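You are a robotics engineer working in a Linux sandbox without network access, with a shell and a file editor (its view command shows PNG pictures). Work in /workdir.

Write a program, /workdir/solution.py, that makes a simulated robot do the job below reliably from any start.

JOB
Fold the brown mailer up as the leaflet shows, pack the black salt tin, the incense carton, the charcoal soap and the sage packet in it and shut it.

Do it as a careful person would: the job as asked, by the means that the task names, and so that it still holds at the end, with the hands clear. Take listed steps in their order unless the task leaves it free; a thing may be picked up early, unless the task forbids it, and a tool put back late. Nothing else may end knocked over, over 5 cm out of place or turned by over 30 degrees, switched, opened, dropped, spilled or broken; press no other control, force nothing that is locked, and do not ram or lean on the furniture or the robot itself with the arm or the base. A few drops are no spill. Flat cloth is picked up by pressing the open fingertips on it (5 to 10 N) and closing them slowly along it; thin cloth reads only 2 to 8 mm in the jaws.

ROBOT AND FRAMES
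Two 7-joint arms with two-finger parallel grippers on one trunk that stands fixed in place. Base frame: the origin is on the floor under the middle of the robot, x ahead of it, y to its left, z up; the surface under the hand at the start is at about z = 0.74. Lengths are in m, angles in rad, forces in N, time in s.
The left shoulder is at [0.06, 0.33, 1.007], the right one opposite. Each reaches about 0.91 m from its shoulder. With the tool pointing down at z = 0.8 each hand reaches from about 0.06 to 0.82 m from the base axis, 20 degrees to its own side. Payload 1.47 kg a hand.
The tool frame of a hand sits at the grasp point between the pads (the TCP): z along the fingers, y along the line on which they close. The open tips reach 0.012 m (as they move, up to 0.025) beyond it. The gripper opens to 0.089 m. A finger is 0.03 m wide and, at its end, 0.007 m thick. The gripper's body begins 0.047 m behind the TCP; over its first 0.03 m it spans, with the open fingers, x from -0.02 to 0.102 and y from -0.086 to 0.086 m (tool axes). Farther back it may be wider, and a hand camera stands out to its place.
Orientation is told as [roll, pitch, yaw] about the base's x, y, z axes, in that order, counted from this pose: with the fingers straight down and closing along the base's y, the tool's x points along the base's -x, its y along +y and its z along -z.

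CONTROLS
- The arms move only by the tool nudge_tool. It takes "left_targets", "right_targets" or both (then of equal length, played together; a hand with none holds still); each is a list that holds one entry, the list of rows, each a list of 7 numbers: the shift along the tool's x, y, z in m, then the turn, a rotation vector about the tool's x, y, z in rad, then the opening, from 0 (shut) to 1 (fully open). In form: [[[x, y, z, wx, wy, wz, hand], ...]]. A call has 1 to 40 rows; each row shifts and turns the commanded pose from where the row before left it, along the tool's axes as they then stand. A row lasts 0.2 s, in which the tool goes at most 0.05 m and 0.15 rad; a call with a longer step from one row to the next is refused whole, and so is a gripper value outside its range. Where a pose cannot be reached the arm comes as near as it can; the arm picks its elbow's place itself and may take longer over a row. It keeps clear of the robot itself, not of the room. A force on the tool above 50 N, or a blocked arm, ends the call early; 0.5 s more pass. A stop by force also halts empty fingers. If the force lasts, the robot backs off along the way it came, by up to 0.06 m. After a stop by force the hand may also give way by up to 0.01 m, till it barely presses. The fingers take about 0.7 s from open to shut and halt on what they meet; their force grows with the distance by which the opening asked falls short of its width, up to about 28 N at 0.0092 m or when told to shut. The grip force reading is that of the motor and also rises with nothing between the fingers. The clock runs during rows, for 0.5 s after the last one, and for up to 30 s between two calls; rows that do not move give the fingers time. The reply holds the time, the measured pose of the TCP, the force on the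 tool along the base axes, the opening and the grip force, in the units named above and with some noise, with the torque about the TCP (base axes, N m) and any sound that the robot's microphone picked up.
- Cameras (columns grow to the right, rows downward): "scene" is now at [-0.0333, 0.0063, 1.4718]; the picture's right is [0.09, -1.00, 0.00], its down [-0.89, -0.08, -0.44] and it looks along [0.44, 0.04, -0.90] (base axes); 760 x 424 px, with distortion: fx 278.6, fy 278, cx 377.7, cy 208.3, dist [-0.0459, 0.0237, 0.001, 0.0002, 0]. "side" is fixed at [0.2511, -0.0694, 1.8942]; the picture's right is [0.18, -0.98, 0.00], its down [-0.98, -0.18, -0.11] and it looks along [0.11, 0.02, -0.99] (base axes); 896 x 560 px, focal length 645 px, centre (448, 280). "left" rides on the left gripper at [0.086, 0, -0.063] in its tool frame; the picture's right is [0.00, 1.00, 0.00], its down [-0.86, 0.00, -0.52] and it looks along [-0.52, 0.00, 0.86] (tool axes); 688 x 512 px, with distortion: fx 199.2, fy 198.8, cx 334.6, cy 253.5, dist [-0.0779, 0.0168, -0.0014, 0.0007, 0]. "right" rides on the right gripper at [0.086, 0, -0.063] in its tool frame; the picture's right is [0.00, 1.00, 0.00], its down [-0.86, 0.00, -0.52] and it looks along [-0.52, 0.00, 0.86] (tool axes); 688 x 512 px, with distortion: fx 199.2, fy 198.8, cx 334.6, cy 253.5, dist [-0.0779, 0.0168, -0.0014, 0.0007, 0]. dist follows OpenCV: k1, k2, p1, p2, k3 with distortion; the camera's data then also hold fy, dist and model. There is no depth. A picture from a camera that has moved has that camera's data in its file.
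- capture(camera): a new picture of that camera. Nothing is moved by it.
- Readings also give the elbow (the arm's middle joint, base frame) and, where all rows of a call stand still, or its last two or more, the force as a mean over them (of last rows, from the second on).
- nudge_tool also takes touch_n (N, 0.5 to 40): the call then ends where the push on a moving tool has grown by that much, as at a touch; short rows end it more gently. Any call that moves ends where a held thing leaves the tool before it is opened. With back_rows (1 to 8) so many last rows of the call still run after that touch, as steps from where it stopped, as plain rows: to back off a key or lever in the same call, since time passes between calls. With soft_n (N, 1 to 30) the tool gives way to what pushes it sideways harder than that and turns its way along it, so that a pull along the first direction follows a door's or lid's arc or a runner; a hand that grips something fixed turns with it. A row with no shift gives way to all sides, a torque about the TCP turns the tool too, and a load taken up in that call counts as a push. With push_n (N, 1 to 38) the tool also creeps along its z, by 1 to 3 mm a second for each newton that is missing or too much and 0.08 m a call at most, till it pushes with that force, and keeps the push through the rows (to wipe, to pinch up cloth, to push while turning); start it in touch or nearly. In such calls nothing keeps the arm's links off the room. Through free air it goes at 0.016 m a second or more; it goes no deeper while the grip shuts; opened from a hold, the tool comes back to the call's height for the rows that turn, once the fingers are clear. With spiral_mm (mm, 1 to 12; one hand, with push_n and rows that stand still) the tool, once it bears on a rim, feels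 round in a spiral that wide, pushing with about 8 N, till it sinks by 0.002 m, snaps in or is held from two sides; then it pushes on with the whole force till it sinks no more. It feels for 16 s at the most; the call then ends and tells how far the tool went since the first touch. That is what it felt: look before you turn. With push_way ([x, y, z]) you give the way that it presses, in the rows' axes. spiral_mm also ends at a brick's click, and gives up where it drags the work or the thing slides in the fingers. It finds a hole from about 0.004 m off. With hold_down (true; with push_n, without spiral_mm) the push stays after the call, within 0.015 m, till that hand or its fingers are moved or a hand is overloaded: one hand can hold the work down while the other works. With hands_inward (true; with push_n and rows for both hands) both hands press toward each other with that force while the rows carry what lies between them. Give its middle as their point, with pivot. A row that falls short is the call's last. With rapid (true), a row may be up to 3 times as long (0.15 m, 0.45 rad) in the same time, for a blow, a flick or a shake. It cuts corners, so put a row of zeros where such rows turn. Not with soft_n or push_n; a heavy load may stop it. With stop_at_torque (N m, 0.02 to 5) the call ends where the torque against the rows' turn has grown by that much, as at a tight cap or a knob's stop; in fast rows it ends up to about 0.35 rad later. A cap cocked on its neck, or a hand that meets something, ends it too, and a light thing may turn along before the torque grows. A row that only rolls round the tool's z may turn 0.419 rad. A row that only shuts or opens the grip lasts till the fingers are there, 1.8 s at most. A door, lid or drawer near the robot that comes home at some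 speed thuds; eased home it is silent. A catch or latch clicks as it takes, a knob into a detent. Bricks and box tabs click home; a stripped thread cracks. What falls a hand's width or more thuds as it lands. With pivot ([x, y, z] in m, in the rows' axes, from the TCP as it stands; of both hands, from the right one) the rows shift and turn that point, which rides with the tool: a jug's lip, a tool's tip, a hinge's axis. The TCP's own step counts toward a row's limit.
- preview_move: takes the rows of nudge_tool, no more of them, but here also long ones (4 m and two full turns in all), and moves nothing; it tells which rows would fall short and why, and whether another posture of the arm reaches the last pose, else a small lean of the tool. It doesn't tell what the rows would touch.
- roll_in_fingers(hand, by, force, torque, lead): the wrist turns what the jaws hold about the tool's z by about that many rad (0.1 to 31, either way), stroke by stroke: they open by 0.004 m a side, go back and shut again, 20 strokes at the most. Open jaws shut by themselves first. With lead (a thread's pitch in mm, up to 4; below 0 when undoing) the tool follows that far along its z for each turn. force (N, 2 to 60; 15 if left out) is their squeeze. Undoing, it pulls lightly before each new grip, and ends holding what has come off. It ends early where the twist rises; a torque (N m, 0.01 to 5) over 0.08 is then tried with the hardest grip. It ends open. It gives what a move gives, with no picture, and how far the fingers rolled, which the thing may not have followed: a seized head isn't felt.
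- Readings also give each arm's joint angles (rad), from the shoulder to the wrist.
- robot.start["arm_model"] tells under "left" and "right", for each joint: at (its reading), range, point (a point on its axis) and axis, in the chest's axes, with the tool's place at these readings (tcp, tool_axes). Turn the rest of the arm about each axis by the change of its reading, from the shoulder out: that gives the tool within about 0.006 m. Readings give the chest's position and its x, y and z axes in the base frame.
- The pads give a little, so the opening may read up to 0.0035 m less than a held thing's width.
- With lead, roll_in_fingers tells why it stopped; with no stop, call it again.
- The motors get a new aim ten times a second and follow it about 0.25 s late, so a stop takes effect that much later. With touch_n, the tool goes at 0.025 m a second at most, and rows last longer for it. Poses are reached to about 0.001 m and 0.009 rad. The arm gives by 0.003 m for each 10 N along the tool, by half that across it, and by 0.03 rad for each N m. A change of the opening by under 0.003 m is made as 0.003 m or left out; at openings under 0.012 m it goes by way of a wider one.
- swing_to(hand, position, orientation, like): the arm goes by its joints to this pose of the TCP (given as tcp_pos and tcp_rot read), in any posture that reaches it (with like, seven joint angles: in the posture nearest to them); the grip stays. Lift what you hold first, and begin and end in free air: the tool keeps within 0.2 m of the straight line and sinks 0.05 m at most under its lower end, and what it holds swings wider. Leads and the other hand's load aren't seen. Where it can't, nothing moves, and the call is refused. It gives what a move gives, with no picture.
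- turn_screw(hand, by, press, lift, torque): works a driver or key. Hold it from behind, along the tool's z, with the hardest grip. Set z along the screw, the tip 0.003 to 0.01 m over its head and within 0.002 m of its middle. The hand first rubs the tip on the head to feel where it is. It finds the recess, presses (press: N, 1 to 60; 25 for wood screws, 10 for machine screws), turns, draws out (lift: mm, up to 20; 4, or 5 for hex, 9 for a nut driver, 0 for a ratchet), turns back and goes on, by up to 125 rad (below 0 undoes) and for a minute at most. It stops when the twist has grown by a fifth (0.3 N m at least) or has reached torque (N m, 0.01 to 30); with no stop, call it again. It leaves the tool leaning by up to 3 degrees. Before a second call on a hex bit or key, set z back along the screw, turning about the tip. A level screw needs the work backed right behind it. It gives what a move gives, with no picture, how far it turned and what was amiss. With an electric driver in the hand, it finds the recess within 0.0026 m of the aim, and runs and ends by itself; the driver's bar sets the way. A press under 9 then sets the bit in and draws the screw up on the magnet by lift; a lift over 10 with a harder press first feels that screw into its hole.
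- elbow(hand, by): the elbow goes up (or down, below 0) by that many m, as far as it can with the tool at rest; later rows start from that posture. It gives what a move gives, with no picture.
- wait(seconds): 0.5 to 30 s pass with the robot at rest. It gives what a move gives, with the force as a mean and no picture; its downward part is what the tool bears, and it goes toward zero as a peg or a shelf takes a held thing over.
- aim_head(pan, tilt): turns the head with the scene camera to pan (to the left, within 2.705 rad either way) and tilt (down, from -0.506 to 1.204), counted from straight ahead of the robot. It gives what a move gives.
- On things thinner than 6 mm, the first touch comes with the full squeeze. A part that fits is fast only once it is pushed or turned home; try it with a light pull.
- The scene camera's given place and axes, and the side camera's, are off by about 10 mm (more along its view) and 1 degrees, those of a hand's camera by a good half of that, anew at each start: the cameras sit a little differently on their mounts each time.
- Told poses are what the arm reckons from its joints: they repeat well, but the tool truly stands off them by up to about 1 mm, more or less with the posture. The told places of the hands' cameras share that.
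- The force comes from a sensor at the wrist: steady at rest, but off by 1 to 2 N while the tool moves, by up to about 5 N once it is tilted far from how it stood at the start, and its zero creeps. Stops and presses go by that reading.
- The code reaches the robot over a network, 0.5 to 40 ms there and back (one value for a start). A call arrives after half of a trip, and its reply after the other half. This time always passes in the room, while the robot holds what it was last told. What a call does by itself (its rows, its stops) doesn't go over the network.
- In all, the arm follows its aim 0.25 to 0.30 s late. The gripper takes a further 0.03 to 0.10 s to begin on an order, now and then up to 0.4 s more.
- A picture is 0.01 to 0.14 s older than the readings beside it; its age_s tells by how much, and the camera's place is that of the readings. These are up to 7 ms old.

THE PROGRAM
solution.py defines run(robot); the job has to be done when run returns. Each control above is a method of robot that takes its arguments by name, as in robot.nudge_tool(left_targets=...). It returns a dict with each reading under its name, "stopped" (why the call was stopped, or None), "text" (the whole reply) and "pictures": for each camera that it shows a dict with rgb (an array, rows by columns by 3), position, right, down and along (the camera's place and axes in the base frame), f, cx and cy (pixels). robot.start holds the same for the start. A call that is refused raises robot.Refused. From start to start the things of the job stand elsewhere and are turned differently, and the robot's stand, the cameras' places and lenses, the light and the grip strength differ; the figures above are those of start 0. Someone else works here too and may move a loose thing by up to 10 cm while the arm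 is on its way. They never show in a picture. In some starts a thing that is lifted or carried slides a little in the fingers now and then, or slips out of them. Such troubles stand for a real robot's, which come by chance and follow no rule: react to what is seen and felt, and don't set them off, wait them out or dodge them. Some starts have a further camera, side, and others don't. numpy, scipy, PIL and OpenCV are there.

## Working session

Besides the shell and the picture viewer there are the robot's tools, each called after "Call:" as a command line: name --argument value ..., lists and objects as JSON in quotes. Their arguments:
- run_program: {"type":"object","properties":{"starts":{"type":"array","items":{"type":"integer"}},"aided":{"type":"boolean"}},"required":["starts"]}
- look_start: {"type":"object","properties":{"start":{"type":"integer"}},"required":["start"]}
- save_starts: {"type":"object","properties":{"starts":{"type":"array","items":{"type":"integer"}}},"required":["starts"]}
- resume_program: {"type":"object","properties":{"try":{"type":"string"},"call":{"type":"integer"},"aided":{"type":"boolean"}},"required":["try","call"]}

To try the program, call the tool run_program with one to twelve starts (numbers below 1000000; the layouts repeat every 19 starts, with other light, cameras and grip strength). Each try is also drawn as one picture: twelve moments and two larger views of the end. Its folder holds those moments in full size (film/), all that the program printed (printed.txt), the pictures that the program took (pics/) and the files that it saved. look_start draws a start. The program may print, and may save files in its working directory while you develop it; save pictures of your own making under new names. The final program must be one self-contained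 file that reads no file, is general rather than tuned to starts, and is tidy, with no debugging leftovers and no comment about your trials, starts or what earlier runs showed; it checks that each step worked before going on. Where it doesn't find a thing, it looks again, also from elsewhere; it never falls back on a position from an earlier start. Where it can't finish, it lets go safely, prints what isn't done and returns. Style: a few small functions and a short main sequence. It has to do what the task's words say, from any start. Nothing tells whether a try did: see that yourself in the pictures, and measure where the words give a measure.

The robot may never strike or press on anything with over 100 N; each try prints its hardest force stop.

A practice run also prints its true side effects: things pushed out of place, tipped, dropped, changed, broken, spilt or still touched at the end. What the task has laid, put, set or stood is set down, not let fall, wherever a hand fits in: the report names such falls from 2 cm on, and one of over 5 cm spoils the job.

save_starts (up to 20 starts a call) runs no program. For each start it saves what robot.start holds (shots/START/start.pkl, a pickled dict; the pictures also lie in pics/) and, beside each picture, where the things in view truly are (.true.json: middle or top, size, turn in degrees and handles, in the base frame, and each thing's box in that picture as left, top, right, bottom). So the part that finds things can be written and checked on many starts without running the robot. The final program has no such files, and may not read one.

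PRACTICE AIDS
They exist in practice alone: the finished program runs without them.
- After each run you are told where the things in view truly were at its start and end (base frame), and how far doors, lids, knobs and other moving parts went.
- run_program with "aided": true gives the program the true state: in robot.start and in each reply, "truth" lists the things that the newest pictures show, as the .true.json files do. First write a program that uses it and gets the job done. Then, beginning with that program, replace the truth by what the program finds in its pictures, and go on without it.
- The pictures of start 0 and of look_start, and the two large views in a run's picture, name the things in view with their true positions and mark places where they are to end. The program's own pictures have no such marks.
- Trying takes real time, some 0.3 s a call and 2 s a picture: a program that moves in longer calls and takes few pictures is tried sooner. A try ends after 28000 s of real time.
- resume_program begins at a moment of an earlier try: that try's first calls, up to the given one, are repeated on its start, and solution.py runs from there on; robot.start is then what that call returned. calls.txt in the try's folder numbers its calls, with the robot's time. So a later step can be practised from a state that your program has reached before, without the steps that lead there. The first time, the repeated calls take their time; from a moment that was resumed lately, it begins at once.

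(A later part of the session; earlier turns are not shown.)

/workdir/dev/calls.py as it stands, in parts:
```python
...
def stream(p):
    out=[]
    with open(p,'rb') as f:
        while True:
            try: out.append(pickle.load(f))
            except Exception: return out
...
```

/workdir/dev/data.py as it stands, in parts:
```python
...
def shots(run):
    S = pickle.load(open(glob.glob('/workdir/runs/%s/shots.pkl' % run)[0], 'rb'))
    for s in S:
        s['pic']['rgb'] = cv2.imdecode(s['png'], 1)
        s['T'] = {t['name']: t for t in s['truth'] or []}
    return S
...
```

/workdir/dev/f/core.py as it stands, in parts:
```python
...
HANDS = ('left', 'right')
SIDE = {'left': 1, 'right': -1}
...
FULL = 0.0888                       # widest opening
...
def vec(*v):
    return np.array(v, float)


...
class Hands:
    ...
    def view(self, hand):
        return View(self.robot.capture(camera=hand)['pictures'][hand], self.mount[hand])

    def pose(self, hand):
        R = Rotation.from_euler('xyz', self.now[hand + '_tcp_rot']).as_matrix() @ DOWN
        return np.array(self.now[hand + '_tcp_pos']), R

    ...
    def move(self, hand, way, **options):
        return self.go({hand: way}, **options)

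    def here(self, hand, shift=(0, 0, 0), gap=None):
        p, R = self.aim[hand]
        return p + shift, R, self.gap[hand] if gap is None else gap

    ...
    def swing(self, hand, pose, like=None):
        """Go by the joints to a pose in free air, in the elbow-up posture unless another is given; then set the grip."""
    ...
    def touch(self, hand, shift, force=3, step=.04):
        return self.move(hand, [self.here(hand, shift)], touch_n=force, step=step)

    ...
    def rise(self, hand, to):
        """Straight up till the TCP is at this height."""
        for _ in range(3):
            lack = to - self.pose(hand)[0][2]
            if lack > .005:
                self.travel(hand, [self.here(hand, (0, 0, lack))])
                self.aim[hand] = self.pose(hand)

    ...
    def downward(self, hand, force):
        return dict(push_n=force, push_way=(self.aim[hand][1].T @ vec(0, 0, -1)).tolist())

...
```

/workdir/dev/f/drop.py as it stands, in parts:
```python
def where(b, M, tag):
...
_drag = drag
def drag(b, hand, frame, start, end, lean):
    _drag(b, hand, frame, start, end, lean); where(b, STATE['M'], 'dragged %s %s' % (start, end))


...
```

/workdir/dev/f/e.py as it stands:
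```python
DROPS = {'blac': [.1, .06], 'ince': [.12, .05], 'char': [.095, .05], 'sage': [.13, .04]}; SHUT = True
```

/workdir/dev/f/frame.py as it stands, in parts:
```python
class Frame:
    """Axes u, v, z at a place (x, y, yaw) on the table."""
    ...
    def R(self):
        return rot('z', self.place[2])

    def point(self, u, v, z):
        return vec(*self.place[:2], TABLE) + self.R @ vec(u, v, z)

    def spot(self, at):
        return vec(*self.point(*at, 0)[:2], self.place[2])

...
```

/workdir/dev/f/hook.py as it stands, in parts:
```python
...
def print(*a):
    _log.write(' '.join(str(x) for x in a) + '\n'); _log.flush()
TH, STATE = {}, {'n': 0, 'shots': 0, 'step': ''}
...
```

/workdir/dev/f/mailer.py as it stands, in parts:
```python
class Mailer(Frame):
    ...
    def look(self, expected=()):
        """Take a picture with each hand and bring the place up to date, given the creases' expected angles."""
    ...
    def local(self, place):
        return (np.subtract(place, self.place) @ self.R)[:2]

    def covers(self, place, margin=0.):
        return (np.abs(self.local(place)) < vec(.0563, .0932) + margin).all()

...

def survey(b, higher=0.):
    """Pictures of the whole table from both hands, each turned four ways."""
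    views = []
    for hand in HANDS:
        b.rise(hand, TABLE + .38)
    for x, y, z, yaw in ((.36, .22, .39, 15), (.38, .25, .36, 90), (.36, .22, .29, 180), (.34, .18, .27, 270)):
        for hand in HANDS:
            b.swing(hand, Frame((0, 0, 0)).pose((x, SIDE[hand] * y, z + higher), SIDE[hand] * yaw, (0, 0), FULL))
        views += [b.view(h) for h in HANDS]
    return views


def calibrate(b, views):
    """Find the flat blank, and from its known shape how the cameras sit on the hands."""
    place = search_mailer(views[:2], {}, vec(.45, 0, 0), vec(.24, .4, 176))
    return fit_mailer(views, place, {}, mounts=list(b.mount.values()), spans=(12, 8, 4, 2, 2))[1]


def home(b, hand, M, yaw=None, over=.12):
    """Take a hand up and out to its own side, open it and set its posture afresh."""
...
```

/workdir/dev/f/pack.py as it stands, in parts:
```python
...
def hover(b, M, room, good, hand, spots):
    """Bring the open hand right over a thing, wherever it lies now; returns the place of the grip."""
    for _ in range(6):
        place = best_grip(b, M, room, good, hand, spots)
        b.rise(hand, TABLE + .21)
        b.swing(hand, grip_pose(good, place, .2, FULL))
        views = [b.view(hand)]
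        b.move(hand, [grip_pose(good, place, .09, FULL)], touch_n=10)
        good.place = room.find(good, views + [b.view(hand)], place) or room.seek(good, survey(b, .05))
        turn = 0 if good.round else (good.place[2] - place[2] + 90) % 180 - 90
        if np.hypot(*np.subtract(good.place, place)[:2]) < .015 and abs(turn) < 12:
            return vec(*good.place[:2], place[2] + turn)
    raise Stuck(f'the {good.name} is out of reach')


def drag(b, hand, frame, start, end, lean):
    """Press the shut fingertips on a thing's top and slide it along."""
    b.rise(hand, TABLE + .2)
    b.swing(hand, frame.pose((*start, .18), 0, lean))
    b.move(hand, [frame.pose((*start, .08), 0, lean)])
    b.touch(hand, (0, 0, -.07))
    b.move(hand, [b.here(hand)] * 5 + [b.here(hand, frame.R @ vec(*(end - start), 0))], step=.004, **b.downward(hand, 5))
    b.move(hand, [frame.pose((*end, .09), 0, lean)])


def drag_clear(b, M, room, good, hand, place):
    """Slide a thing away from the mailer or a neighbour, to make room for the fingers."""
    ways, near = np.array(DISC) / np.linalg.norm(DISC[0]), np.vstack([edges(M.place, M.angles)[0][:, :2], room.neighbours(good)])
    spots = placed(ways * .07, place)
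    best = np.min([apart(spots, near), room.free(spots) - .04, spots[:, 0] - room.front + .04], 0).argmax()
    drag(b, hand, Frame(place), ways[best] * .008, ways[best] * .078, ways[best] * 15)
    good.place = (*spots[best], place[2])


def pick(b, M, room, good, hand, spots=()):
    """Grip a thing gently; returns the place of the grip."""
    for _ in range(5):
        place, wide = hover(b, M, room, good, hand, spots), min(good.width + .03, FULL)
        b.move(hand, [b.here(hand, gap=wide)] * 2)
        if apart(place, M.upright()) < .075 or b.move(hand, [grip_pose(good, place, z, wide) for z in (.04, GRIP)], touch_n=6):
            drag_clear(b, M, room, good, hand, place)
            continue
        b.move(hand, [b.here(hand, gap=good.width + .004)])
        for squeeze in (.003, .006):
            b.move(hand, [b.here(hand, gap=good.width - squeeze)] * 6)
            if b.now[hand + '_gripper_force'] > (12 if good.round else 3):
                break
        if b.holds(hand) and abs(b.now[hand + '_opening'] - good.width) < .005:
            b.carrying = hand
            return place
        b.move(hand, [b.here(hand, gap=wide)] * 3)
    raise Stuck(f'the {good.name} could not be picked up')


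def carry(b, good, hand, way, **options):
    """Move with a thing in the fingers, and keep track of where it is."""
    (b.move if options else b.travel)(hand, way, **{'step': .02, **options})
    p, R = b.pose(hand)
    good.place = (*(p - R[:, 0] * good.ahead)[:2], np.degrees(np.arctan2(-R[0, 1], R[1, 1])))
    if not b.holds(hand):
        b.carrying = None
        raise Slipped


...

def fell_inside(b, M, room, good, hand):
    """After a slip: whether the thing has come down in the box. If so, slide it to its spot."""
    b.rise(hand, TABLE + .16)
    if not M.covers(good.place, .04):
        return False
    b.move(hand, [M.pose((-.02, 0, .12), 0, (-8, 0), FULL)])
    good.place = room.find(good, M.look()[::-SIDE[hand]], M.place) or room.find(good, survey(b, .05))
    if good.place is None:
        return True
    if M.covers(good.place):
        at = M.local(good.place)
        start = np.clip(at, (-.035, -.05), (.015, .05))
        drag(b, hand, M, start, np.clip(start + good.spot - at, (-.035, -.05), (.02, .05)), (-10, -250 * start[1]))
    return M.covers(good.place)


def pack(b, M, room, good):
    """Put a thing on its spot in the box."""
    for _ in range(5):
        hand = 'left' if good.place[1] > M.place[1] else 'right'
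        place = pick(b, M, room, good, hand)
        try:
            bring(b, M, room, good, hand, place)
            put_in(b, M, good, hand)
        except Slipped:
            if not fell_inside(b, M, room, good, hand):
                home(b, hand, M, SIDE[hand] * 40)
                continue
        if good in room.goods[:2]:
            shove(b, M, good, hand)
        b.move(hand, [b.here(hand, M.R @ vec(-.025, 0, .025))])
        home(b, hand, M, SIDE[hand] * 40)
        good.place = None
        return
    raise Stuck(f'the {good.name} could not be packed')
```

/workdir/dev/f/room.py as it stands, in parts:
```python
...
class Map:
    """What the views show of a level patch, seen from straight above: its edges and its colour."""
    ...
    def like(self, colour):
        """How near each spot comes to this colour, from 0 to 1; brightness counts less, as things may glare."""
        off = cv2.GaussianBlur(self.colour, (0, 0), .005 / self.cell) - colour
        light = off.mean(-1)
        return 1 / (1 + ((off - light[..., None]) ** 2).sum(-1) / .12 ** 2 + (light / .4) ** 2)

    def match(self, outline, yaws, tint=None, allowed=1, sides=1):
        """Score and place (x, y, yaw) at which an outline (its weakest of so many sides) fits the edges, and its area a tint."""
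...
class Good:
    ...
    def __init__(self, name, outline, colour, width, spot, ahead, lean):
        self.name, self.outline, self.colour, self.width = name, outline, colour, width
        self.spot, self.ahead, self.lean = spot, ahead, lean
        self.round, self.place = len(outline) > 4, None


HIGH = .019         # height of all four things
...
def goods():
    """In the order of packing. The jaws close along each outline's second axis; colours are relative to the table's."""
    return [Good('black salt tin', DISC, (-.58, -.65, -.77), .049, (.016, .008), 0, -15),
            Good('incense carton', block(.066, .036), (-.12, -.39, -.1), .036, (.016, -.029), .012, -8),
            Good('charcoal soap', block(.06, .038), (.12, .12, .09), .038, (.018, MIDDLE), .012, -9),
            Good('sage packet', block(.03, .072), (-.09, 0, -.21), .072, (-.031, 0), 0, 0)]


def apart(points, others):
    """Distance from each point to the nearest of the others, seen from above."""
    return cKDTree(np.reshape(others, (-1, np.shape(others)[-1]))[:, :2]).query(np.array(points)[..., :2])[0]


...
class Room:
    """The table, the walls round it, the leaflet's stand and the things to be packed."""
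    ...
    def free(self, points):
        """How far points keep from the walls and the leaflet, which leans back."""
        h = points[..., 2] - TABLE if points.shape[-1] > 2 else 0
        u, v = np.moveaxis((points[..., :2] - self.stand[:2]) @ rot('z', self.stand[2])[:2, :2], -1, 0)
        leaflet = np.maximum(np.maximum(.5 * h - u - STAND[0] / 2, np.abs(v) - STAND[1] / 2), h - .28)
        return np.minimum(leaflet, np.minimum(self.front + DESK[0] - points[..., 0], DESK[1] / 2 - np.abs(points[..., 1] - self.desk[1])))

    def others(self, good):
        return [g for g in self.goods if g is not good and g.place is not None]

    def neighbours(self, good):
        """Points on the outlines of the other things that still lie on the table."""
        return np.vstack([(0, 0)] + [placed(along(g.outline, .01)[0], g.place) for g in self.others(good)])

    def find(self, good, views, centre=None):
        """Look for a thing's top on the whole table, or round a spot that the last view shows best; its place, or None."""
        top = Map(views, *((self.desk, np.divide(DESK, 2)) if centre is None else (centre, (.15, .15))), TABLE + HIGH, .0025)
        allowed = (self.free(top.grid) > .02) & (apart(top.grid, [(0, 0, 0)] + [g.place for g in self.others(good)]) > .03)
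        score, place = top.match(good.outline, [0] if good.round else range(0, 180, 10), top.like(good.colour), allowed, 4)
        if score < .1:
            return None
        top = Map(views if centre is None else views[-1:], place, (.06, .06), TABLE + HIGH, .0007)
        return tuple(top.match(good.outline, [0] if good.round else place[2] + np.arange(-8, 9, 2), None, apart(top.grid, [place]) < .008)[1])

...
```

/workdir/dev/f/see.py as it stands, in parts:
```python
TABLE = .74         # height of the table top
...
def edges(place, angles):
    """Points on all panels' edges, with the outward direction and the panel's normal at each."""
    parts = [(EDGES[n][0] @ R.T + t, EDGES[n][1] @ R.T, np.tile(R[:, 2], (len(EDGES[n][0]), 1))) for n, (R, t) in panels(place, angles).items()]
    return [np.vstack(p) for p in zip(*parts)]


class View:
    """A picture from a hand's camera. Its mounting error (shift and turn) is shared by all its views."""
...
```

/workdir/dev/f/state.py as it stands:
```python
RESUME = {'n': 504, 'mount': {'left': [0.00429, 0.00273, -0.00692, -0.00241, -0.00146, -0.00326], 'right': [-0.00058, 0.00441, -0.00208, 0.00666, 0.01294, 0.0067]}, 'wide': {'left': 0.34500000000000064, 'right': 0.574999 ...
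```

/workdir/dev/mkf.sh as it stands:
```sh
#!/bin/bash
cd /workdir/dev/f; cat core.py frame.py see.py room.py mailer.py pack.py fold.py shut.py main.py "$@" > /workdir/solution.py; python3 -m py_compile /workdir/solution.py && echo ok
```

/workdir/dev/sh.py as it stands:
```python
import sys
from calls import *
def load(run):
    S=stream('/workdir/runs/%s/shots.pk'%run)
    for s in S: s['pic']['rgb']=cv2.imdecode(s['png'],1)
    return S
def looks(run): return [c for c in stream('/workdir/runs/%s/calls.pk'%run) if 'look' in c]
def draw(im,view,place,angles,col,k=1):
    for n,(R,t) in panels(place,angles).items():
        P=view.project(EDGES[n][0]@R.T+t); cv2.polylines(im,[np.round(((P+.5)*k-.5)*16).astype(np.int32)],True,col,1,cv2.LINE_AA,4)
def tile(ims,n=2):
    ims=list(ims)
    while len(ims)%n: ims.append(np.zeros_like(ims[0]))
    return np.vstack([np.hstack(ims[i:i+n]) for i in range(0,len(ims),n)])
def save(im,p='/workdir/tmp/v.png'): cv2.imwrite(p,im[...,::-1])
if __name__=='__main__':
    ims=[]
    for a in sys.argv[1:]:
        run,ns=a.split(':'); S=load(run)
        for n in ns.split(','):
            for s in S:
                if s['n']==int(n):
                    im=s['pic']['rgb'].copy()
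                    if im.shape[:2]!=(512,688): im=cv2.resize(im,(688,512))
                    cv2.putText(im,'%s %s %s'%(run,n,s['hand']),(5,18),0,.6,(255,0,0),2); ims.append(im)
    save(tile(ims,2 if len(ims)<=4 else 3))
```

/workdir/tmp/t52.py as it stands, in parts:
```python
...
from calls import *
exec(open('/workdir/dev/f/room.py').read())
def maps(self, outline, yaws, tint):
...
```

```bash
cd /workdir && cat runs/111_start105/log.txt | cut -c1-220
```

```text
508 find black salt tin e [0.9 0.7 0. ]
512 pick black salt tin left [ 0.603  0.339 39.963] 0.0485 16.5
521 DROP black salt tin left 0.1 [0.395, 0.032, 0.741] black [-24. 155.   9.] -31 t180; incen [288. 208.   9.] -13 t0
526 pack/fell_inside e[ 0.7  0.9 -1.2] back=89/89 front=89/90 ll=90/90 lr=89/90 rl=89/90 rr=91/90 tuck=10/9
527 find black salt tin None
545 find black salt tin None
545 inside black salt tin True
  SHORT 546 pack/shove left [0.4   0.009 0.827] [-3.5  9.  13.5] [-0.923, -1.19, 1.581, 2.265, 1.283, 1.117, 3.068]
  SHORT 547 pack/shove left [0.4   0.011 0.794] [-3.5 10.  13.6] [-0.951, -1.182, 1.681, 2.272, 1.34, 1.037, 3.049]
  SHORT 548 pack/shove left [0.402 0.035 0.793] [-1.7  9.4 14.4] [-0.944, -1.164, 1.67, 2.339, 1.363, 1.016, 2.979]
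  SHORT 549 pack/shove left [0.403 0.036 0.867] [-0.9  9.6 14.3] [-0.883, -1.114, 1.468, 2.314, 1.178, 1.126, 3.035]
  SHORT 550 pack left [0.377 0.037 0.891] [-1.5 11.1 14.1] [-0.784, -1.185, 1.354, 2.353, 1.161, 1.236, 3.058]
  SHORT 551 pack/home/travel left [0.378 0.036 0.967] [-0.5 10.2 15.1] [-0.826, -1.222, 1.168, 2.234, 1.059, 1.442, 3.06]
555 packed [0.395, 0.032, 0.741] black [-24. 155.   9.] -31 t180; incen [288. 208.   9.] -13 t0
559 find incense carton e [-0.3 -0.7 -1. ]
563 pick incense carton left [  0.676   0.249 168.   ] 0.0355 7.8
572 DROP incense carton left 0.12 [0.395, 0.031, 0.741] black [-25. 157.   9.] -30 t180; incen [-15. 121.  19.] -1 t42
577 pack/fell_inside e[ 0.8  0.8 -1.2] lfe=90/90
578 find incense carton None
596 find incense carton None
596 inside incense carton True
  SHORT 600 pack/shove left [0.402 0.03  0.783] [ -1.7   5.  -69.3] [-0.951, -1.189, 1.702, 2.321, 1.381, 1.002, 3.07]
  SHORT 601 pack left [0.402 0.03  0.783] [ 23.3   5.3 -94.3] [-0.951, -1.189, 1.702, 2.321, 1.381, 1.002, 3.07]
  SHORT 605 pack/home/travel left [0.402 0.03  0.783] [   0.     0.  -169.2] [-0.951, -1.189, 1.702, 2.321, 1.381, 1.002, 3.07]
609 packed [0.397, 0.032, 0.741] black [-29. 156.   9.] -29 t180; incen [-19. 119.  19.] 0 t42
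613 find charcoal soap e [-2.8 -0.1  0. ]
617 pick charcoal soap right [ 0.534 -0.342  8.   ] 0.038 17.9
626 DROP charcoal soap right 0.095 [0.397, 0.032, 0.741] black [-29. 156.   9.] -29 t180; incen [-19. 119.  19.] 0 t42; charc [ -16. -138.    9.] 0 t180
631 pack/fell_inside e[-1.2 -0.9 -0.5] 
632 find charcoal soap None
650 find charcoal soap e [-0.3 -1.3 -1. ]
650 inside charcoal soap False
656 find charcoal soap e [-1.9 -1.1 -1. ]
667 dragged [-0.002 -0.008] [-0.02  -0.075] None 
673 find charcoal soap e [ -4.1 -12.5  -1. ]
678 find charcoal soap e [ -2.1 -11.6  -1. ]
689 dragged [0.002 0.008] [0.02  0.075] None 
695 find charcoal soap e [-22.5 -79.   -1. ]
699 pick charcoal soap right [  0.36   -0.185 360.   ] 0.038 18.2
708 DROP charcoal soap right 0.05 [0.397, 0.032, 0.741] black [-29. 156.   9.] -29 t180; incen [-19. 119.  19.] 0 t42; charc [  0. -47.  12.] 2 t180
713 pack/fell_inside e[-1.4 -1.3 -0.5] 
714 find charcoal soap None
```

```bash
cd /workdir && dev/py dev/sh.py 111_start105:525,576,630,631,712,713; dev/py dev/calls.py 111_start105 651 699 r | cut -c1-110
```

```text
651 travel nu |r tip[ -60.6 -210.5  319.4] g89 F[ 0.1 -1.   0. ]
652 swing sw |r tip[ -33.6 -260.4  198.8] g89 F[ 0.1 -0.7  0.1]
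653 swing sw |r tip[ -28.5 -139.5  200.4] g89 F[ 0.3 -0.7  0. ]
655 hover nu |r tip[ -28.2 -138.1   90. ] g89 F[ 0.2 -0.6  0.3]
657 pick nu |r tip[ -27.1 -138.1   83. ] g68 F[ 0.5 -0.6  0.2]
658 travel nu |r tip[ -27.4 -138.5  181.8] g68 F[ 0.4 -0.8  0.1]
659 swing sw |r tip[ -20.8 -147.4  184.5] g68 F[-0.2 -0.9  0.6]
660 swing nu |r tip[ -20.5 -146.7  180. ] g0 F[-0.1 -0.8  0.6]
661 drag nu |r tip[ -19.9 -146.5   80.2] g0 F[ 0.6 -0.8  0.8]
662 touch nu |r tip[ -20.3 -146.2   20.7] g0 F[-1.  -1.3  2.7]
663 drag nu |r tip[ -40.  -213.1    2.8] g0 F[ 0.1 -0.8  0.2]
664 drag nu |r tip[ -40.4 -213.3   88.5] g0 F[ 0.1 -1.   0.1]
668 travel nu |r tip[ -40.4 -212.8  187. ] g0 F[-0.  -0.4  0.5]
669 swing sw |r tip[ -47.9 -205.2  187.9] g0 F[ 0.4 -0.8  0.3]
670 swing nu |r tip[ -49.8 -205.1  199.9] g89 F[ 0.3 -0.6  0.2]
672 hover nu |r tip[ -49.1 -206.2   90.2] g89 F[ 0.7 -0.6  0. ]
674 travel nu |r tip[ -49.4 -206.5  198. ] g89 F[ 0.7 -0.6  0. ]
675 swing sw |r tip[  -8.4 -150.6  200. ] g89 F[ 0.4 -0.6 -0.1]
677 hover nu |r tip[  -8.5 -150.7   89.9] g89 F[ 0.2 -0.8 -0.1]
679 pick nu |r tip[  -9.8 -150.7   82.9] g68 F[ 0.4 -0.9 -0.1]
680 travel nu |r tip[ -10.1 -150.5  181.7] g68 F[ 0.7 -1.2 -0.2]
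681 swing sw |r tip[ -21.2 -158.3  185.5] g68 F[ 0.3 -1.   0.3]
682 swing nu |r tip[ -20.8 -156.8  180.5] g0 F[ 0.4 -1.   0.4]
683 drag nu |r tip[ -20.1 -157.1   80.2] g0 F[ 0.3 -1.1  0.5]
684 touch nu |r tip[ -19.5 -157.    20.8] g0 F[ 0.3 -1.1  0.4]
685 drag nu |r tip[ -38.5 -223.2   20.8] g0 F[0.3 0.3 5.3]
686 drag nu |r tip[ -42.6 -224.8   88. ] g0 F[ 0.2 -0.9  0.2]
690 travel nu |r tip[ -42.3 -224.6  187. ] g0 F[ 0.6 -0.6  0.7]
691 swing sw |r tip[ -48.1 -216.2  187.8] g0 F[ 0.8 -0.8  0.2]
692 swing nu |r tip[ -49.9 -216.1  199.8] g89 F[ 0.8 -1.   0.2]
694 hover nu |r tip[ -49.8 -216.8   90.3] g89 F[ 0.6 -0.7  0.5]
696 pick nu |r tip[ -48.8 -216.7   83.3] g68 F[ 0.6 -0.8  0.6]
697 pick nu |r tip[ -52.  -216.3   11.3] g68 F[ 0.5 -0.8  0.4]
698 pick nu |r tip[ -51.4 -216.4    6.6] g42 F[ 0.4 -0.8  0.4]
699 pick nu |r tip[ -51.3 -216.3    6.3] g38 F[ 0.4 -0.7  0.3]
```

View /workdir/tmp/v.png

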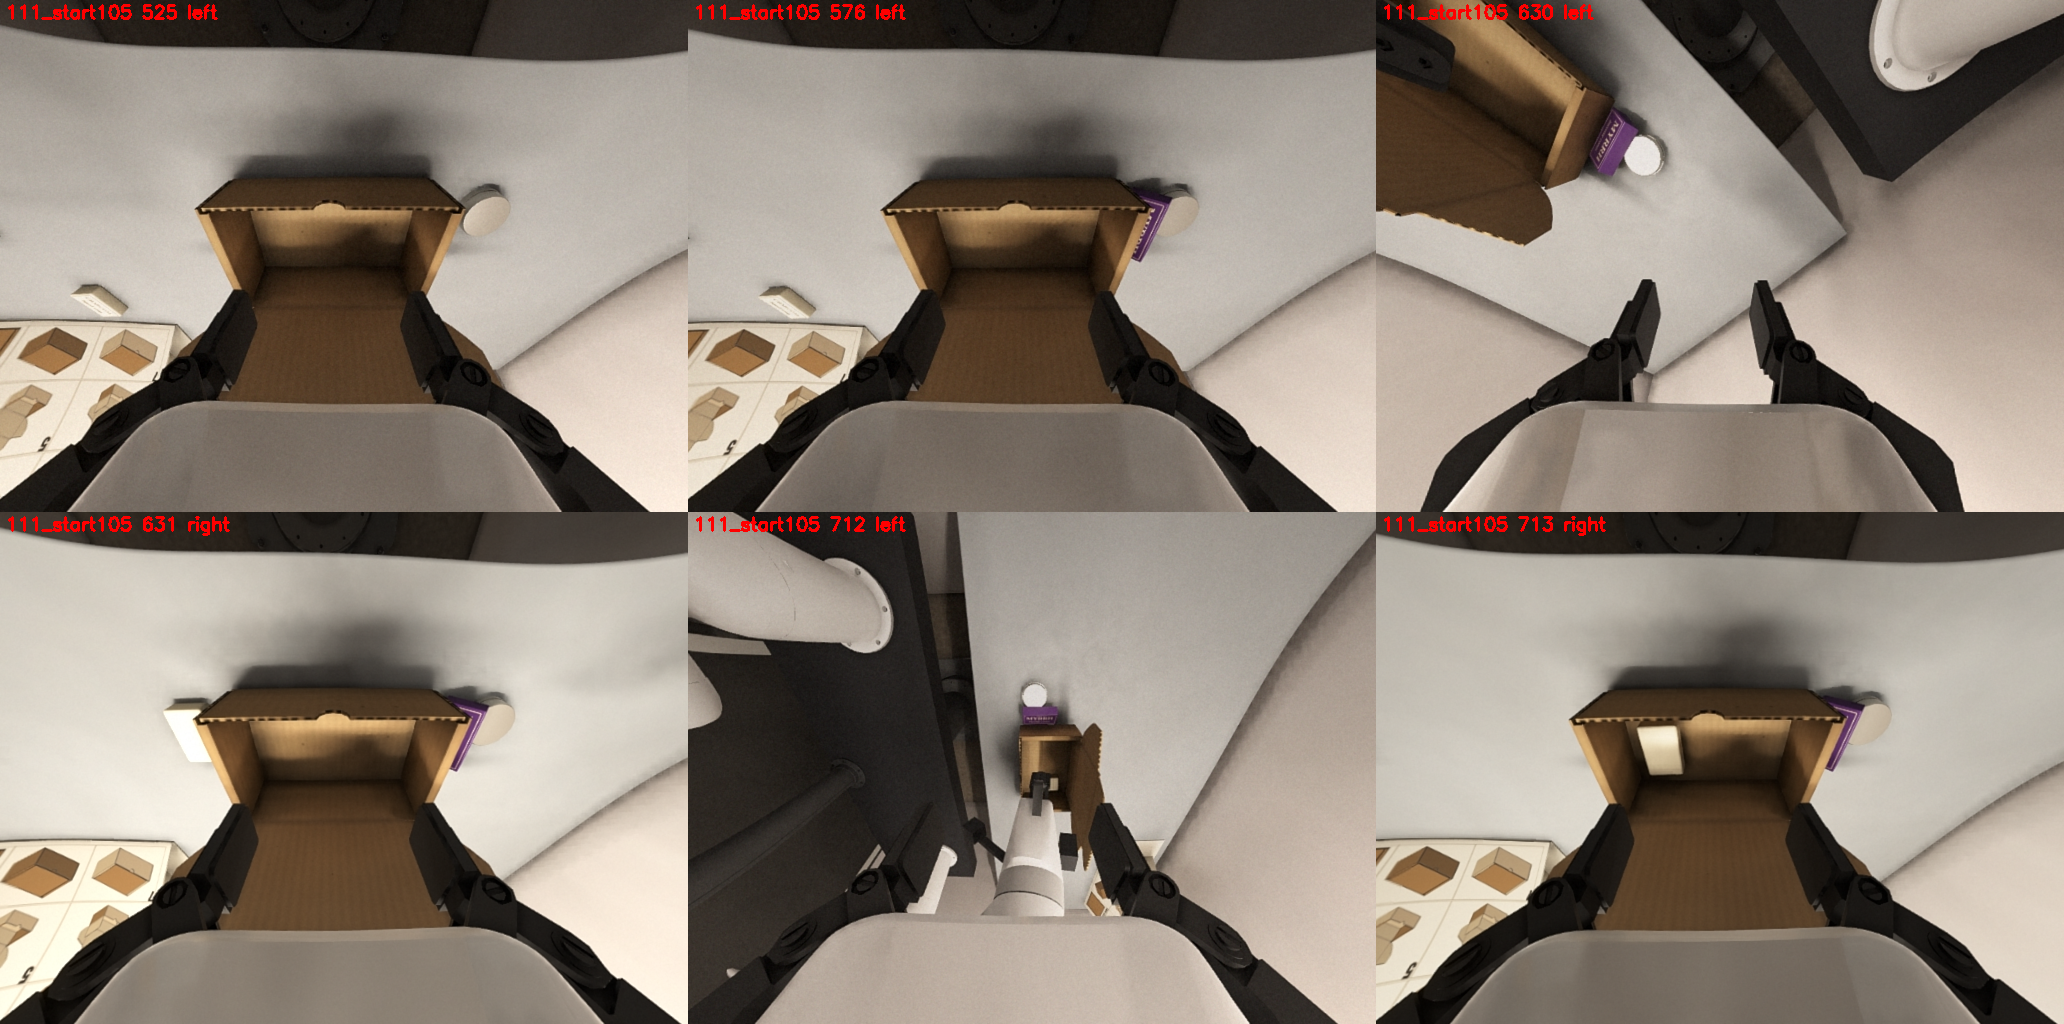

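```bash
cd /workdir && cat > dev/shape.py <<'E'
import pickle, sys, numpy as np
src=''.join(open('/workdir/dev/f/%s.py'%f).read() for f in 'core frame see room mailer pack'.split())
exec(compile(src,'sol','exec'))
from calls import stream
np.set_printoptions(suppress=True,precision=3,linewidth=200)
def views(run,ns):
    out=[]
    for s in stream('/workdir/runs/%s/shots.pk'%run):
        if s['n'] in ns and s['hand'] in HANDS:
            s['pic']['rgb']=cv2.imdecode(s['png'],1); out.append(View(s['pic'],s['mount']))
    return out
def room_of(run):
    L=[c for c in stream('/workdir/runs/%s/calls.pk'%run) if 'look' in c and c['room']][-1]
    room=Room.__new__(Room); room.desk,room.stand=map(np.array,L['room'][:2]); room.front=room.desk[0]-.29; room.goods=goods(); return room, Frame(L['place'])
if __name__=='__main__':
    run='111_start105'; room,M=room_of(run)
    for name,ns in (('over, tin out',(525,)),('over both',(525,526)),('survey',range(528,546)),('630',(630,)),('631 soap out',(631,)),('713 soap in',(713,)),('hover soap',(654,656))):
        V=views(run,ns); top=Map(V,M.place,(.15,.22),TABLE+HIGH,.0025); s=name+' %d: '%len(V)
        for g in room.goods:
            o=np.array(g.outline)*(.0245/.0215 if g.round else 1)
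            sc,p=top.match(o,[0] if g.round else range(0,180,10),None,1,4); st,q=top.match(g.outline,[0] if g.round else range(0,180,10),top.like(g.colour),1,4)
            s+=' | %s %.2f %s (%.2f)'%(g.name[:4],sc,np.round((p-M.place)[:2]@M.R[:2,:2]*1e3),st)
        print(s)
E
dev/py dev/shape.py
```

```text
over, tin out 1:  | blac 0.23 [-31. 153.] (0.07) | ince 0.21 [23. 45.] (0.02) | char 0.18 [23. 47.] (0.09) | sage 0.19 [20. 52.] (0.05)
over both 2:  | blac 0.12 [ 36. 157.] (0.04) | ince 0.23 [-23. -57.] (0.01) | char 0.15 [ 29. 150.] (0.02) | sage 0.21 [-23. -57.] (0.03)
survey 8:  | blac 0.28 [-29. 155.] (0.08) | ince 0.18 [-14. 148.] (0.04) | char 0.17 [-16. 145.] (0.13) | sage 0.10 [ -9. 160.] (0.04)
630 1:  | blac 0.41 [-34. 160.] (0.10) | ince 0.19 [-21. 115.] (0.05) | char 0.22 [-31. 158.] (0.13) | sage 0.33 [-11. 125.] (0.06)
631 soap out 1:  | blac 0.11 [-31. 155.] (0.05) | ince 0.24 [ -19. -140.] (0.04) | char 0.21 [18. 42.] (0.11) | sage 0.22 [20. 52.] (0.08)
713 soap in 1:  | blac 0.31 [ -3. -45.] (0.06) | ince 0.56 [ -5. -47.] (0.07) | char 0.65 [  5. -48.] (0.23) | sage 0.39 [ -3. -47.] (0.16)
hover soap 2:  | blac 0.15 [ 46. 117.] (0.05) | ince 0.68 [ -21. -137.] (0.12) | char 0.47 [ -16. -137.] (0.41) | sage 0.34 [ -21. -137.] (0.14)
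```

```bash
cd /workdir && python3 - <<'E'
p='/workdir/dev/f/pack.py'; s=open(p).read()
i,j=s.index('def drag('),s.index('def pick(')
s=s[:i]+'''def drag(b, hand, frame, spots, lean=(0, 0)):
    """Press the shut fingertips on what lies at the first of these spots and slide it through the others."""
    b.rise(hand, TABLE + .2)
    b.swing(hand, frame.pose((*spots[0], .18), 0, lean))
    b.move(hand, [frame.pose((*spots[0], .08), 0, lean)])
    b.touch(hand, (0, 0, -.085))
    way = [b.here(hand, frame.R @ vec(*shift, 0)) for shift in np.subtract(spots, spots[0])]
    b.move(hand, way[:1] * 5 + way, step=.004, **b.downward(hand, 5))
    b.move(hand, [frame.pose((*spots[-1], .09), 0, lean)])


def drag_clear(b, M, room, good, hand):
    """Slide a thing away from the mailer or a neighbour, to make room for the fingers."""
    near = np.vstack([edges(M.place, M.angles)[0][:, :2], room.neighbours(good)])

    def clearance(frame):
        end, camera = frame.point(-.07, 0, 0), frame.point(-.18, 0, .09)
        return min(apart(end, near), 3 * room.free(camera), end[0] - room.front + .04)

    frame = max((Frame((*good.place[:2], yaw)) for yaw in range(0, 360, 15)), key=clearance)
    drag(b, hand, frame, [(-.004, 0), (-.074, 0)])
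    good.place = (*frame.spot((-.07, 0))[:2], good.place[2])


'''+s[j:]
s=s.replace("drag_clear(b, M, room, good, hand, place)","drag_clear(b, M, room, good, hand)")
i,j=s.index('def fell_inside('),s.index('def pack(')
s=s[:i]+'''def fell_inside(b, M, room, good, hand):
    """After a slip: whether the thing has come down in the box. If so, slide it to its spot."""
    b.rise(hand, TABLE + .16)
    if not M.covers(good.place, .05):
        return False
    b.move(hand, [M.pose((-.02, 0, .12), 0, (-8, 0), FULL)])
    seen = room.find(good, [M.look()[HANDS.index(hand)]], M.place)
    if not (seen and M.covers(seen)):
        drag(b, hand, M, [(-.03, SIDE[hand] * v) for v in (0, -.04, 0)])    # lets it fall flat if it leans on the wall
        home(b, hand, M, SIDE[hand] * 40)
        seen = room.find(good, [M.look()[HANDS.index(hand)]], good.place) or room.find(good, survey(b, again=True))
    good.place = seen or good.place
    if seen and not M.covers(seen):
        return False
    within = partial(np.clip, a_min=(-.035, -.05), a_max=(.018, .05))
    start = within(M.local(good.place))
    drag(b, hand, M, [start, within(start + good.spot - M.local(good.place))], (-10, -250 * start[1]))
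    return True


'''+s[j:]
s=s.replace("survey(b, .05)","survey(b, again=True)")
s=s.replace("        b.carrying = None\n        raise Slipped","        b.carrying, good.fallen = None, True\n        raise Slipped")
open(p,'w').write(s)
p='/workdir/dev/f/mailer.py'; s=open(p).read()
i,j=s.index('def survey('),s.index('def calibrate(')
s=s[:i]+'''def survey(b, again=False):
    """Pictures of the whole table from both hands, each turned four ways; again from higher up, ending out of the way."""
    views, spots = [], [(.36, .22, .39, 15), (.38, .25, .36, 90), (.36, .22, .29, 180), (.34, .18, .27, 270)]
    for hand in HANDS:
        b.rise(hand, TABLE + .38)
    for x, y, z, yaw in spots + spots[:again]:
        for hand in HANDS:
            b.swing(hand, Frame((0, 0, 0)).pose((x, SIDE[hand] * y, z + .05 * again), SIDE[hand] * yaw, (0, 0), FULL))
        views += [b.view(h) for h in HANDS]
    return views


'''+s[j:]
open(p,'w').write(s)
p='/workdir/dev/f/main.py'; s=open(p).read()
s=s.replace("survey(b, .05)","survey(b, again=True)"); open(p,'w').write(s)
p='/workdir/dev/f/room.py'; s=open(p).read()
s=s.replace("self.round, self.place = len(outline) > 4, None","self.round, self.place, self.fallen = len(outline) > 4, None, False")
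s=s.replace('''        score, place = top.match(good.outline, [0] if good.round else range(0, 180, 10), top.like(good.colour), allowed, 4)
''','''        tint = top.like(good.colour)
        if good.round and good.fallen:      # the tin's underside is as grey as the table
            tint = np.maximum(tint, .6 * top.like(0))
        score, place = top.match(good.outline, [0] if good.round else range(0, 180, 10), tint, allowed, 4)
''')
open(p,'w').write(s)
E
cat > dev/shape2.py <<'E'
from shape import *
run='111_start105'; room,M=room_of(run); g=room.goods[0]; g.fallen=True; M=Frame((.396,.032,1))
_m=Map.match
def m(self,*a):
    r=_m(self,*a); print('   %.2f'%r[0],end=''); return r
Map.match=m
for name,ns,c in (('over',(525,),M.place),('survey',range(528,546),None),('630',(630,),M.spot((-.02,.1))),('631',(631,),M.place),('713',(713,),M.place),('hover soap',(654,656),M.spot((-.02,-.14))),('hover soap',(671,673),M.spot((-.02,-.2)))):
    p=room.find(g,views(run,ns),c); print(' ',name,p and np.round((np.array(p)-M.place)[:2]@M.R[:2,:2]*1e3))
E
dev/py dev/shape2.py
```

```text
   0.02  over None
   0.25   0.66  survey [-27. 154.]
   0.29   0.84  630 [-28. 156.]
   0.02  631 None
   0.07  713 None
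   0.00  hover soap None
   0.04  hover soap None
```

```bash
cd /workdir && python3 - <<'E'
p='/workdir/dev/f/drop.py'; s=open(p).read()
s=s.replace("def drag(b, hand, frame, start, end, lean):\n    _drag(b, hand, frame, start, end, lean); where(b, STATE['M'], 'dragged %s %s' % (start, end))","def drag(b, hand, frame, spots, *a):\n    _drag(b, hand, frame, spots, *a); where(b, STATE['M'], 'dragged %s' % np.round(np.ravel(spots) * 1e3))")
open(p,'w').write(s)
E
dev/mkf.sh hook.py state.py drop.py e.py
```

```text
ok
```

Call:
resume_program --try "107_start105" --call 505 --aided true

```text
start 105: the program ran to its end; ended at 1862 s after 655 calls; force stops 0; side effects: or tin was dropped, not set down; or cones was dropped, not set down; or soap was dropped, not set down; or sage was dropped, not set down; black salt tin was let fall 8 cm into its place; incense carton was let fall 6 cm into its place; picture: runs/112_start105/film.png
truly, at the start (base frame, m): brown mailer middle [0.411, -0.191, 0.741], turned 27.0 degrees; black salt tin middle [0.405, 0.337, 0.749], turned -137.0 degrees; brown mailer inside top [0.409, -0.188, 0.743], turned 27.0 degrees; incense carton middle [0.371, 0.241, 0.749], turned 161.0 degrees; charcoal soap middle [0.537, -0.342, 0.749], turned 8.0 degrees; sage packet middle [0.397, -0.411, 0.749], turned -97.0 degrees; brown mailer right lid wing middle [0.425, 0.012, 0.741], turned to 0.0 degrees (shut 90.0, open 0.0); brown mailer right back ear middle [0.473, -0.062, 0.741], turned to 0.0 degrees (shut 90.0, open 0.0); brown mailer front wall middle [0.451, -0.269, 0.741], turned to 0.0 degrees (shut 90.0, open 0.0); brown mailer left front ear middle [0.348, -0.321, 0.741], turned to -0.0 degrees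 (shut 90.0, open 0.0); brown mailer left outer wall middle [0.299, -0.248, 0.741], turned to -0.0 degrees (shut 90.0, open 0.0); brown mailer tuck flap middle [0.293, 0.038, 0.741], turned to -0.0 degrees (shut 90.0, open 0.0); brown mailer lid middle [0.331, -0.036, 0.741], turned to -0.0 degrees (shut 90.0, open 0.0); brown mailer left wall top middle [0.268, -0.264, 0.741], turned to -0.0 degrees (shut 90.0, open 0.0); brown mailer back wall middle [0.37, -0.113, 0.741], turned to -0.0 degrees (shut 90.0, open 0.0); brown mailer left back ear middle [0.269, -0.166, 0.741], turned to 0.0 degrees (shut 90.0, open 0.0)
truly, at the end (base frame, m): brown mailer middle [0.405, 0.049, 0.741], turned -90.0 degrees; black salt tin middle [0.428, 0.11, 0.752], turned -151.0 degrees; brown mailer inside top [0.409, 0.049, 0.743], turned -90.0 degrees; incense carton middle [0.392, 0.101, 0.761], turned 127.0 degrees; charcoal soap middle [0.421, 0.04, 0.752], turned -4.0 degrees; sage packet middle [0.373, 0.014, 0.752], turned 90.0 degrees; brown mailer left lid wing middle [0.408, 0.132, 0.832], turned to 88.5 degrees (shut 90.0, open 0.0); brown mailer right lid wing middle [0.409, -0.032, 0.832], turned to 91.2 degrees (shut 90.0, open 0.0); brown mailer right wall top middle [0.406, -0.041, 0.804], turned to 90.8 degrees (shut 90.0, open 0.0); brown mailer left wall top middle [0.405, 0.139, 0.804], turned to 93.3 degrees (shut 90.0, open 0.0); brown mailer right outer wall middle [0.406, -0.044, 0.773], turned to 89.6 degrees (shut 90.0, open 0.0); brown mailer left outer wall middle [0.405, 0.143, 0.773], turned to 89.6 degrees (shut 90.0, open 0.0); brown mailer right inner wall middle [0.406, -0.037, 0.773], turned to 88.6 degrees (shut 90.0, open 0.0); brown mailer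 left inner wall middle [0.405, 0.136, 0.773], turned to 86.1 degrees (shut 90.0, open 0.0); brown mailer tuck flap middle [0.363, 0.049, 0.889], turned to 48.1 degrees (shut 90.0, open 0.0); brown mailer lid middle [0.426, 0.049, 0.847], turned to 40.1 degrees (shut 90.0, open 0.0)
truly, parts that move: brown mailer right lid wing turns from 90 (shut) to 0 (open) degrees: 0 at the start, -0.8 to 91.3 on the way, 91.2 at the end; brown mailer right back ear turns from 90 (shut) to 0 (open) degrees: 0 at the start, 0 to 90.1 on the way, 89.5 at the end; brown mailer front wall turns from 90 (shut) to 0 (open) degrees: 0 at the start, 0 to 89.6 on the way, 89.6 at the end; brown mailer left front ear turns from 90 (shut) to 0 (open) degrees: -0 at the start, -0 to 90.1 on the way, 89.5 at the end; brown mailer left outer wall turns from 90 (shut) to 0 (open) degrees: -0 at the start, -0 to 90.4 on the way, 89.6 at the end; brown mailer tuck flap turns from 90 (shut) to 0 (open) degrees: -0 at the start, -0 to 85.9 on the way, 48.1 at the end; brown mailer lid turns from 90 (shut) to 0 (open) degrees: -0 at the start, -0 to 66.2 on the way, 40.1 at the end; brown mailer left wall top turns from 90 (shut) to 0 (open) degrees: -0 at the start, -0 to 94.4 on the way, 93.3 at the end
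```

```bash
cd /workdir && cat runs/112_start105/log.txt | grep -v " pick \|crease" | cut -c1-200
```

```text
508 find black salt tin e [ 0.9 -0.   0. ]
521 DROP black salt tin left 0.1 [0.395, 0.032, 0.741] black [-28. 176.   9.] -7 t180; incen [288. 208.   9.] -13 t0
526 pack/fell_inside e[ 0.8  1.4 -1.2] back=89/89 front=89/90 ll=90/90 lr=89/90 rl=89/90 rr=91/90 tuck=10/9
527 find black salt tin None
537 dragged [-30.   0. -30. -40. -30.   0.] [0.399, 0.036, 0.741] black [-35. 172.   9.] -6 t180; incen [281. 209.   9.] -12 t0
542 pack/fell_inside e[-1.4 -0.3 -0.2] lbe=90/90 lfe=90/90 lw=90/90 rw=90/90
543 find black salt tin e [0.7 0.2 0. ]
543 inside black salt tin False
549 find black salt tin e [ 1.6 -0.3  0. ]
562 DROP black salt tin left 0.06 [0.399, 0.036, 0.741] black [-19.  58.  12.] 34 t180; incen [281. 209.   9.] -12 t0
567 pack/fell_inside e[ 0.3  0.9 -0.7] 
568 find black salt tin e [4.1 1.  0. ]
578 dragged [-16.  50.  16.  -0.] [0.399, 0.036, 0.742] black [10. 15. 13.] 34 t179; incen [281. 209.   9.] -12 t0
578 inside black salt tin True
588 packed [0.399, 0.037, 0.741] black [11. 49. 12.] 34 t180; incen [281. 208.   9.] -12 t0
592 find incense carton e [-0.3 -0.7 -1. ]
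605 DROP incense carton left 0.12 [0.399, 0.037, 0.741] black [11. 49. 12.] 34 t180; incen [-15. 117.   9.] 8 t0
610 pack/fell_inside e[ 0.6  0.8 -0.6] 
611 find incense carton None
621 dragged [-30.   0. -30. -40. -30.   0.] [0.403, 0.036, 0.741] black [11. 50. 12.] 34 t180; incen [-19. 118.   9.] 8 t0
626 pack/fell_inside e[-0.9 -0.4 -0.4] 
627 find incense carton e [-0.4  0.5 -1. ]
627 inside incense carton False
633 find incense carton e [ 0.8  1.4 -1. ]
644 dragged [ -4.   0. -74.   0.] [0.403, 0.036, 0.741] black [11. 50. 12.] 34 t180; incen [-36. 187.   9.] 8 t0
650 find incense carton e [ 0.6 -0.2 -1. ]
663 DROP incense carton left 0.05 [0.403, 0.036, 0.741] black [11. 50. 12.] 34 t180; incen [-22.  45.  27.] -1 t27
668 pack/fell_inside e[ 0.1  1.4 -0.9] 
669 find incense carton e [18.3  6.6  0. ]
679 dragged [ -5.  50.  16. -29.] [0.405, 0.035, 0.741] black [12. 50. 12.] 34 t180; incen [-20.  38.  27.] -11 t26
679 inside incense carton True
689 packed [0.406, 0.053, 0.741] black [14. 61. 12.] 32 t180; incen [-20.  31.  23.] -6 t58
693 find charcoal soap e [-2.8 -0.8 -2. ]
706 DROP charcoal soap right 0.095 [0.406, 0.053, 0.741] black [14. 61. 12.] 32 t180; incen [-20.  31.  23.] -6 t58; charc [ -24. -130.    9.] -2 t180
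711 pack/fell_inside e[-0.8 -1.  -0.3] rfe=90/90
712 find charcoal soap e [-2.7  0.5 -2. ]
722 dragged [-30.   0. -30.  40. -30.   0.] [0.409, 0.05, 0.741] black [15. 59. 12.] 31 t180; incen [-18.  38.  21.] -26 t90; charc [ -29. -127.    9.] -3 t180
727 pack/fell_inside e[-0.4 -0.4 -0.1] rbe=90/90
728 find charcoal soap e [-1.4 -0.2  0. ]
728 inside charcoal soap False
734 find charcoal soap e [-1.9 -0.7  0. ]
745 dragged [ -4.   0. -74.   0.] None 
751 find charcoal soap e [ -1.7 -69.4   0. ]
764 DROP charcoal soap right 0.05 [0.409, 0.05, 0.741] black [15. 59. 12.] 32 t180; incen [-18.  38.  21.] -26 t90; charc [  1. -48.  12.] -2 t180
769 pack/fell_inside e[-1.2 -1.  -0.6] 
770 find charcoal soap e [ 0.3 -1.7 -1. ]
780 dragged [  3. -49.  18.  -7.] [0.409, 0.05, 0.742] black [15. 59. 13.] 32 t180; incen [-18.  38.  21.] -26 t90; charc [ 16. -10.  13.] -5 t180
780 inside charcoal soap True
786 packed [0.409, 0.05, 0.741] black [15. 59. 12.] 32 t180; incen [-18.  38.  21.] -26 t90; charc [ 16. -10.  12.] -5 t180
790 find sage packet e [-0.5  0.1 -1. ]
803 DROP sage packet right 0.13 [0.409, 0.05, 0.741] black [15. 59. 12.] 32 t180; incen [-18.  38.  21.] -26 t90; charc [ 16. -10.  12.] -5 t180; sage  [ -46. -133.    9.] -90 t0
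808 pack/fell_inside e[-0.2 -1.  -0.6] 
809 find sage packet None
819 dragged [-30.   0. -30.  40. -30.   0.] [0.411, 0.05, 0.741] black [14. 60. 12.] 32 t180; incen [-18.  39.  21.] -27 t90; charc [ 16. -10.  12.] -5 t180; sage  [ -48. -133.    9.] -90 t0
824 pack/fell_inside e[-0.3 -0.6  0.1] 
825 find sage packet e [-2.6 -2.2 -1. ]
825 inside sage packet False
831 find sage packet e [-0.7 -0.9 -1. ]
842 dragged [ -4.   0. -74.   0.] [0.411, 0.05, 0.741] black [14. 60. 12.] 32 t180; incen [-18.  39.  21.] -27 t90; charc [ 16. -10.  12.] -5 t180; sage  [ -51. -194.    9.] -90 t0
848 find sage packet e [-0.5 -0.4 -1. ]
861 DROP sage packet right 0.04 [0.411, 0.05, 0.741] black [14. 60. 12.] 32 t180; incen [-18.  39.  21.] -27 t90; charc [ 16. -10.  12.] -5 t180; sage  [-34. -35.  19.] -90 t33
866 pack/fell_inside e[-0.5 -1.  -0.1] 
867 find sage packet None
877 dragged [-30.   0. -30.  40. -30.   0.] [0.415, 0.043, 0.741] black [22. 61. 12.] 29 t180; incen [-12.  51.  21.] -52 t90; charc [ 16. -10.  12.] -5 t180; sage  [-31. -41.  12.] -89 t0
882 pack/fell_inside e[-0.5 -0.2 -0.5] 
883 find sage packet e [ 1.2  5.5 -1. ]
892 dragged [-29. -36. -31.   0.] [0.415, 0.048, 0.741] black [22. 60. 12.] 30 t180; incen [-13.  50.  21.] -51 t90; charc [ 17. -10.  12.] -4 t180; sage  [-32. -35.  12.] 89 t0
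892 inside sage packet True
898 packed [0.415, 0.048, 0.741] black [22. 60. 12.] 30 t180; incen [-13.  50.  21.] -51 t90; charc [ 17. -10.  12.] -4 t180; sage  [-32. -35.  12.] 89 t0
909 shut/fold_wing/hold_wall e[ 0.3 -1.  -0.2] 
925 shut e[-1.1 -1.5 -0. ] lg=93/89
937 shut/fold_wing/hold_wall e[-0.   0.6 -0.1] ll=86/90 lr=94/90
953 shut e[-0.5 -1.4  0.4] rg=91/89
964 shut/tuck_in e[-0.6 -0.1 -0.8] 
978 shut e[-1.5  0.1 -0.6] lid=35/68
981 shut e[-1.4 -0.2 -0.8] 
984 shut e[-1.4 -0.2 -0.8] 
987 shut e[-1.3 -0.2 -0.8] 
992 shut/tuck_in e[-1.1 -0.3 -1.2] 
1006 shut e[-1.6  0.3 -0.1] lg=90/89
1009 shut e[-1.5  0.1 -0.2] 
1012 shut e[-1.4  0.2 -0.1] 
1015 shut e[-1.5  0.1 -0.2] 
1020 shut/tuck_in e[-1.3  0.1 -0.7] 
1034 shut e[-1.7  0.2 -0.3] lid=39/68
1037 shut e[-2.   0.2 -0.1] 
1040 shut e[-1.9  0.2 -0.1] 
1043 shut e[-2.   0.1 -0.1] 
1048 shut/tuck_in e[-1.3 -0.  -0.8] 
1062 shut e[-1.  -0.1  0.3] 
1065 shut e[-1.1 -0.2  0.2] 
1068 shut e[-1.1 -0.1  0.2] 
1071 shut e[-1.  -0.2  0.2] 
1076 shut/tuck_in e[-0.4 -0.3 -0.3] 
1090 shut e[-1.1  0.2 -0.2] 
1093 shut e[-1.   0.  -0.1] 
1096 shut e[-0.9  0.  -0.1] 
1099 shut e[-1.   0.  -0.2] 
1104 shut/tuck_in e[-0.4 -0.  -0.9] 
1118 shut e[-1.3  0.4  0.6] 
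1121 shut e[-1.1  0.3  0.5] 
1124 shut e[-1.1  0.3  0.5] 
1127 shut e[-1.1  0.3  0.4] 
1132 shut/tuck_in e[-0.4  0.1 -0.2] 
1146 shut e[-1.2  0.1  0.2] 
1149 shut e[-1.1  0.3  0.3] 
1152 shut e[-1.1  0.3  0.3] 
1155 shut e[-1.   0.3  0.3] 
Stopped the lid does not stay shut
```

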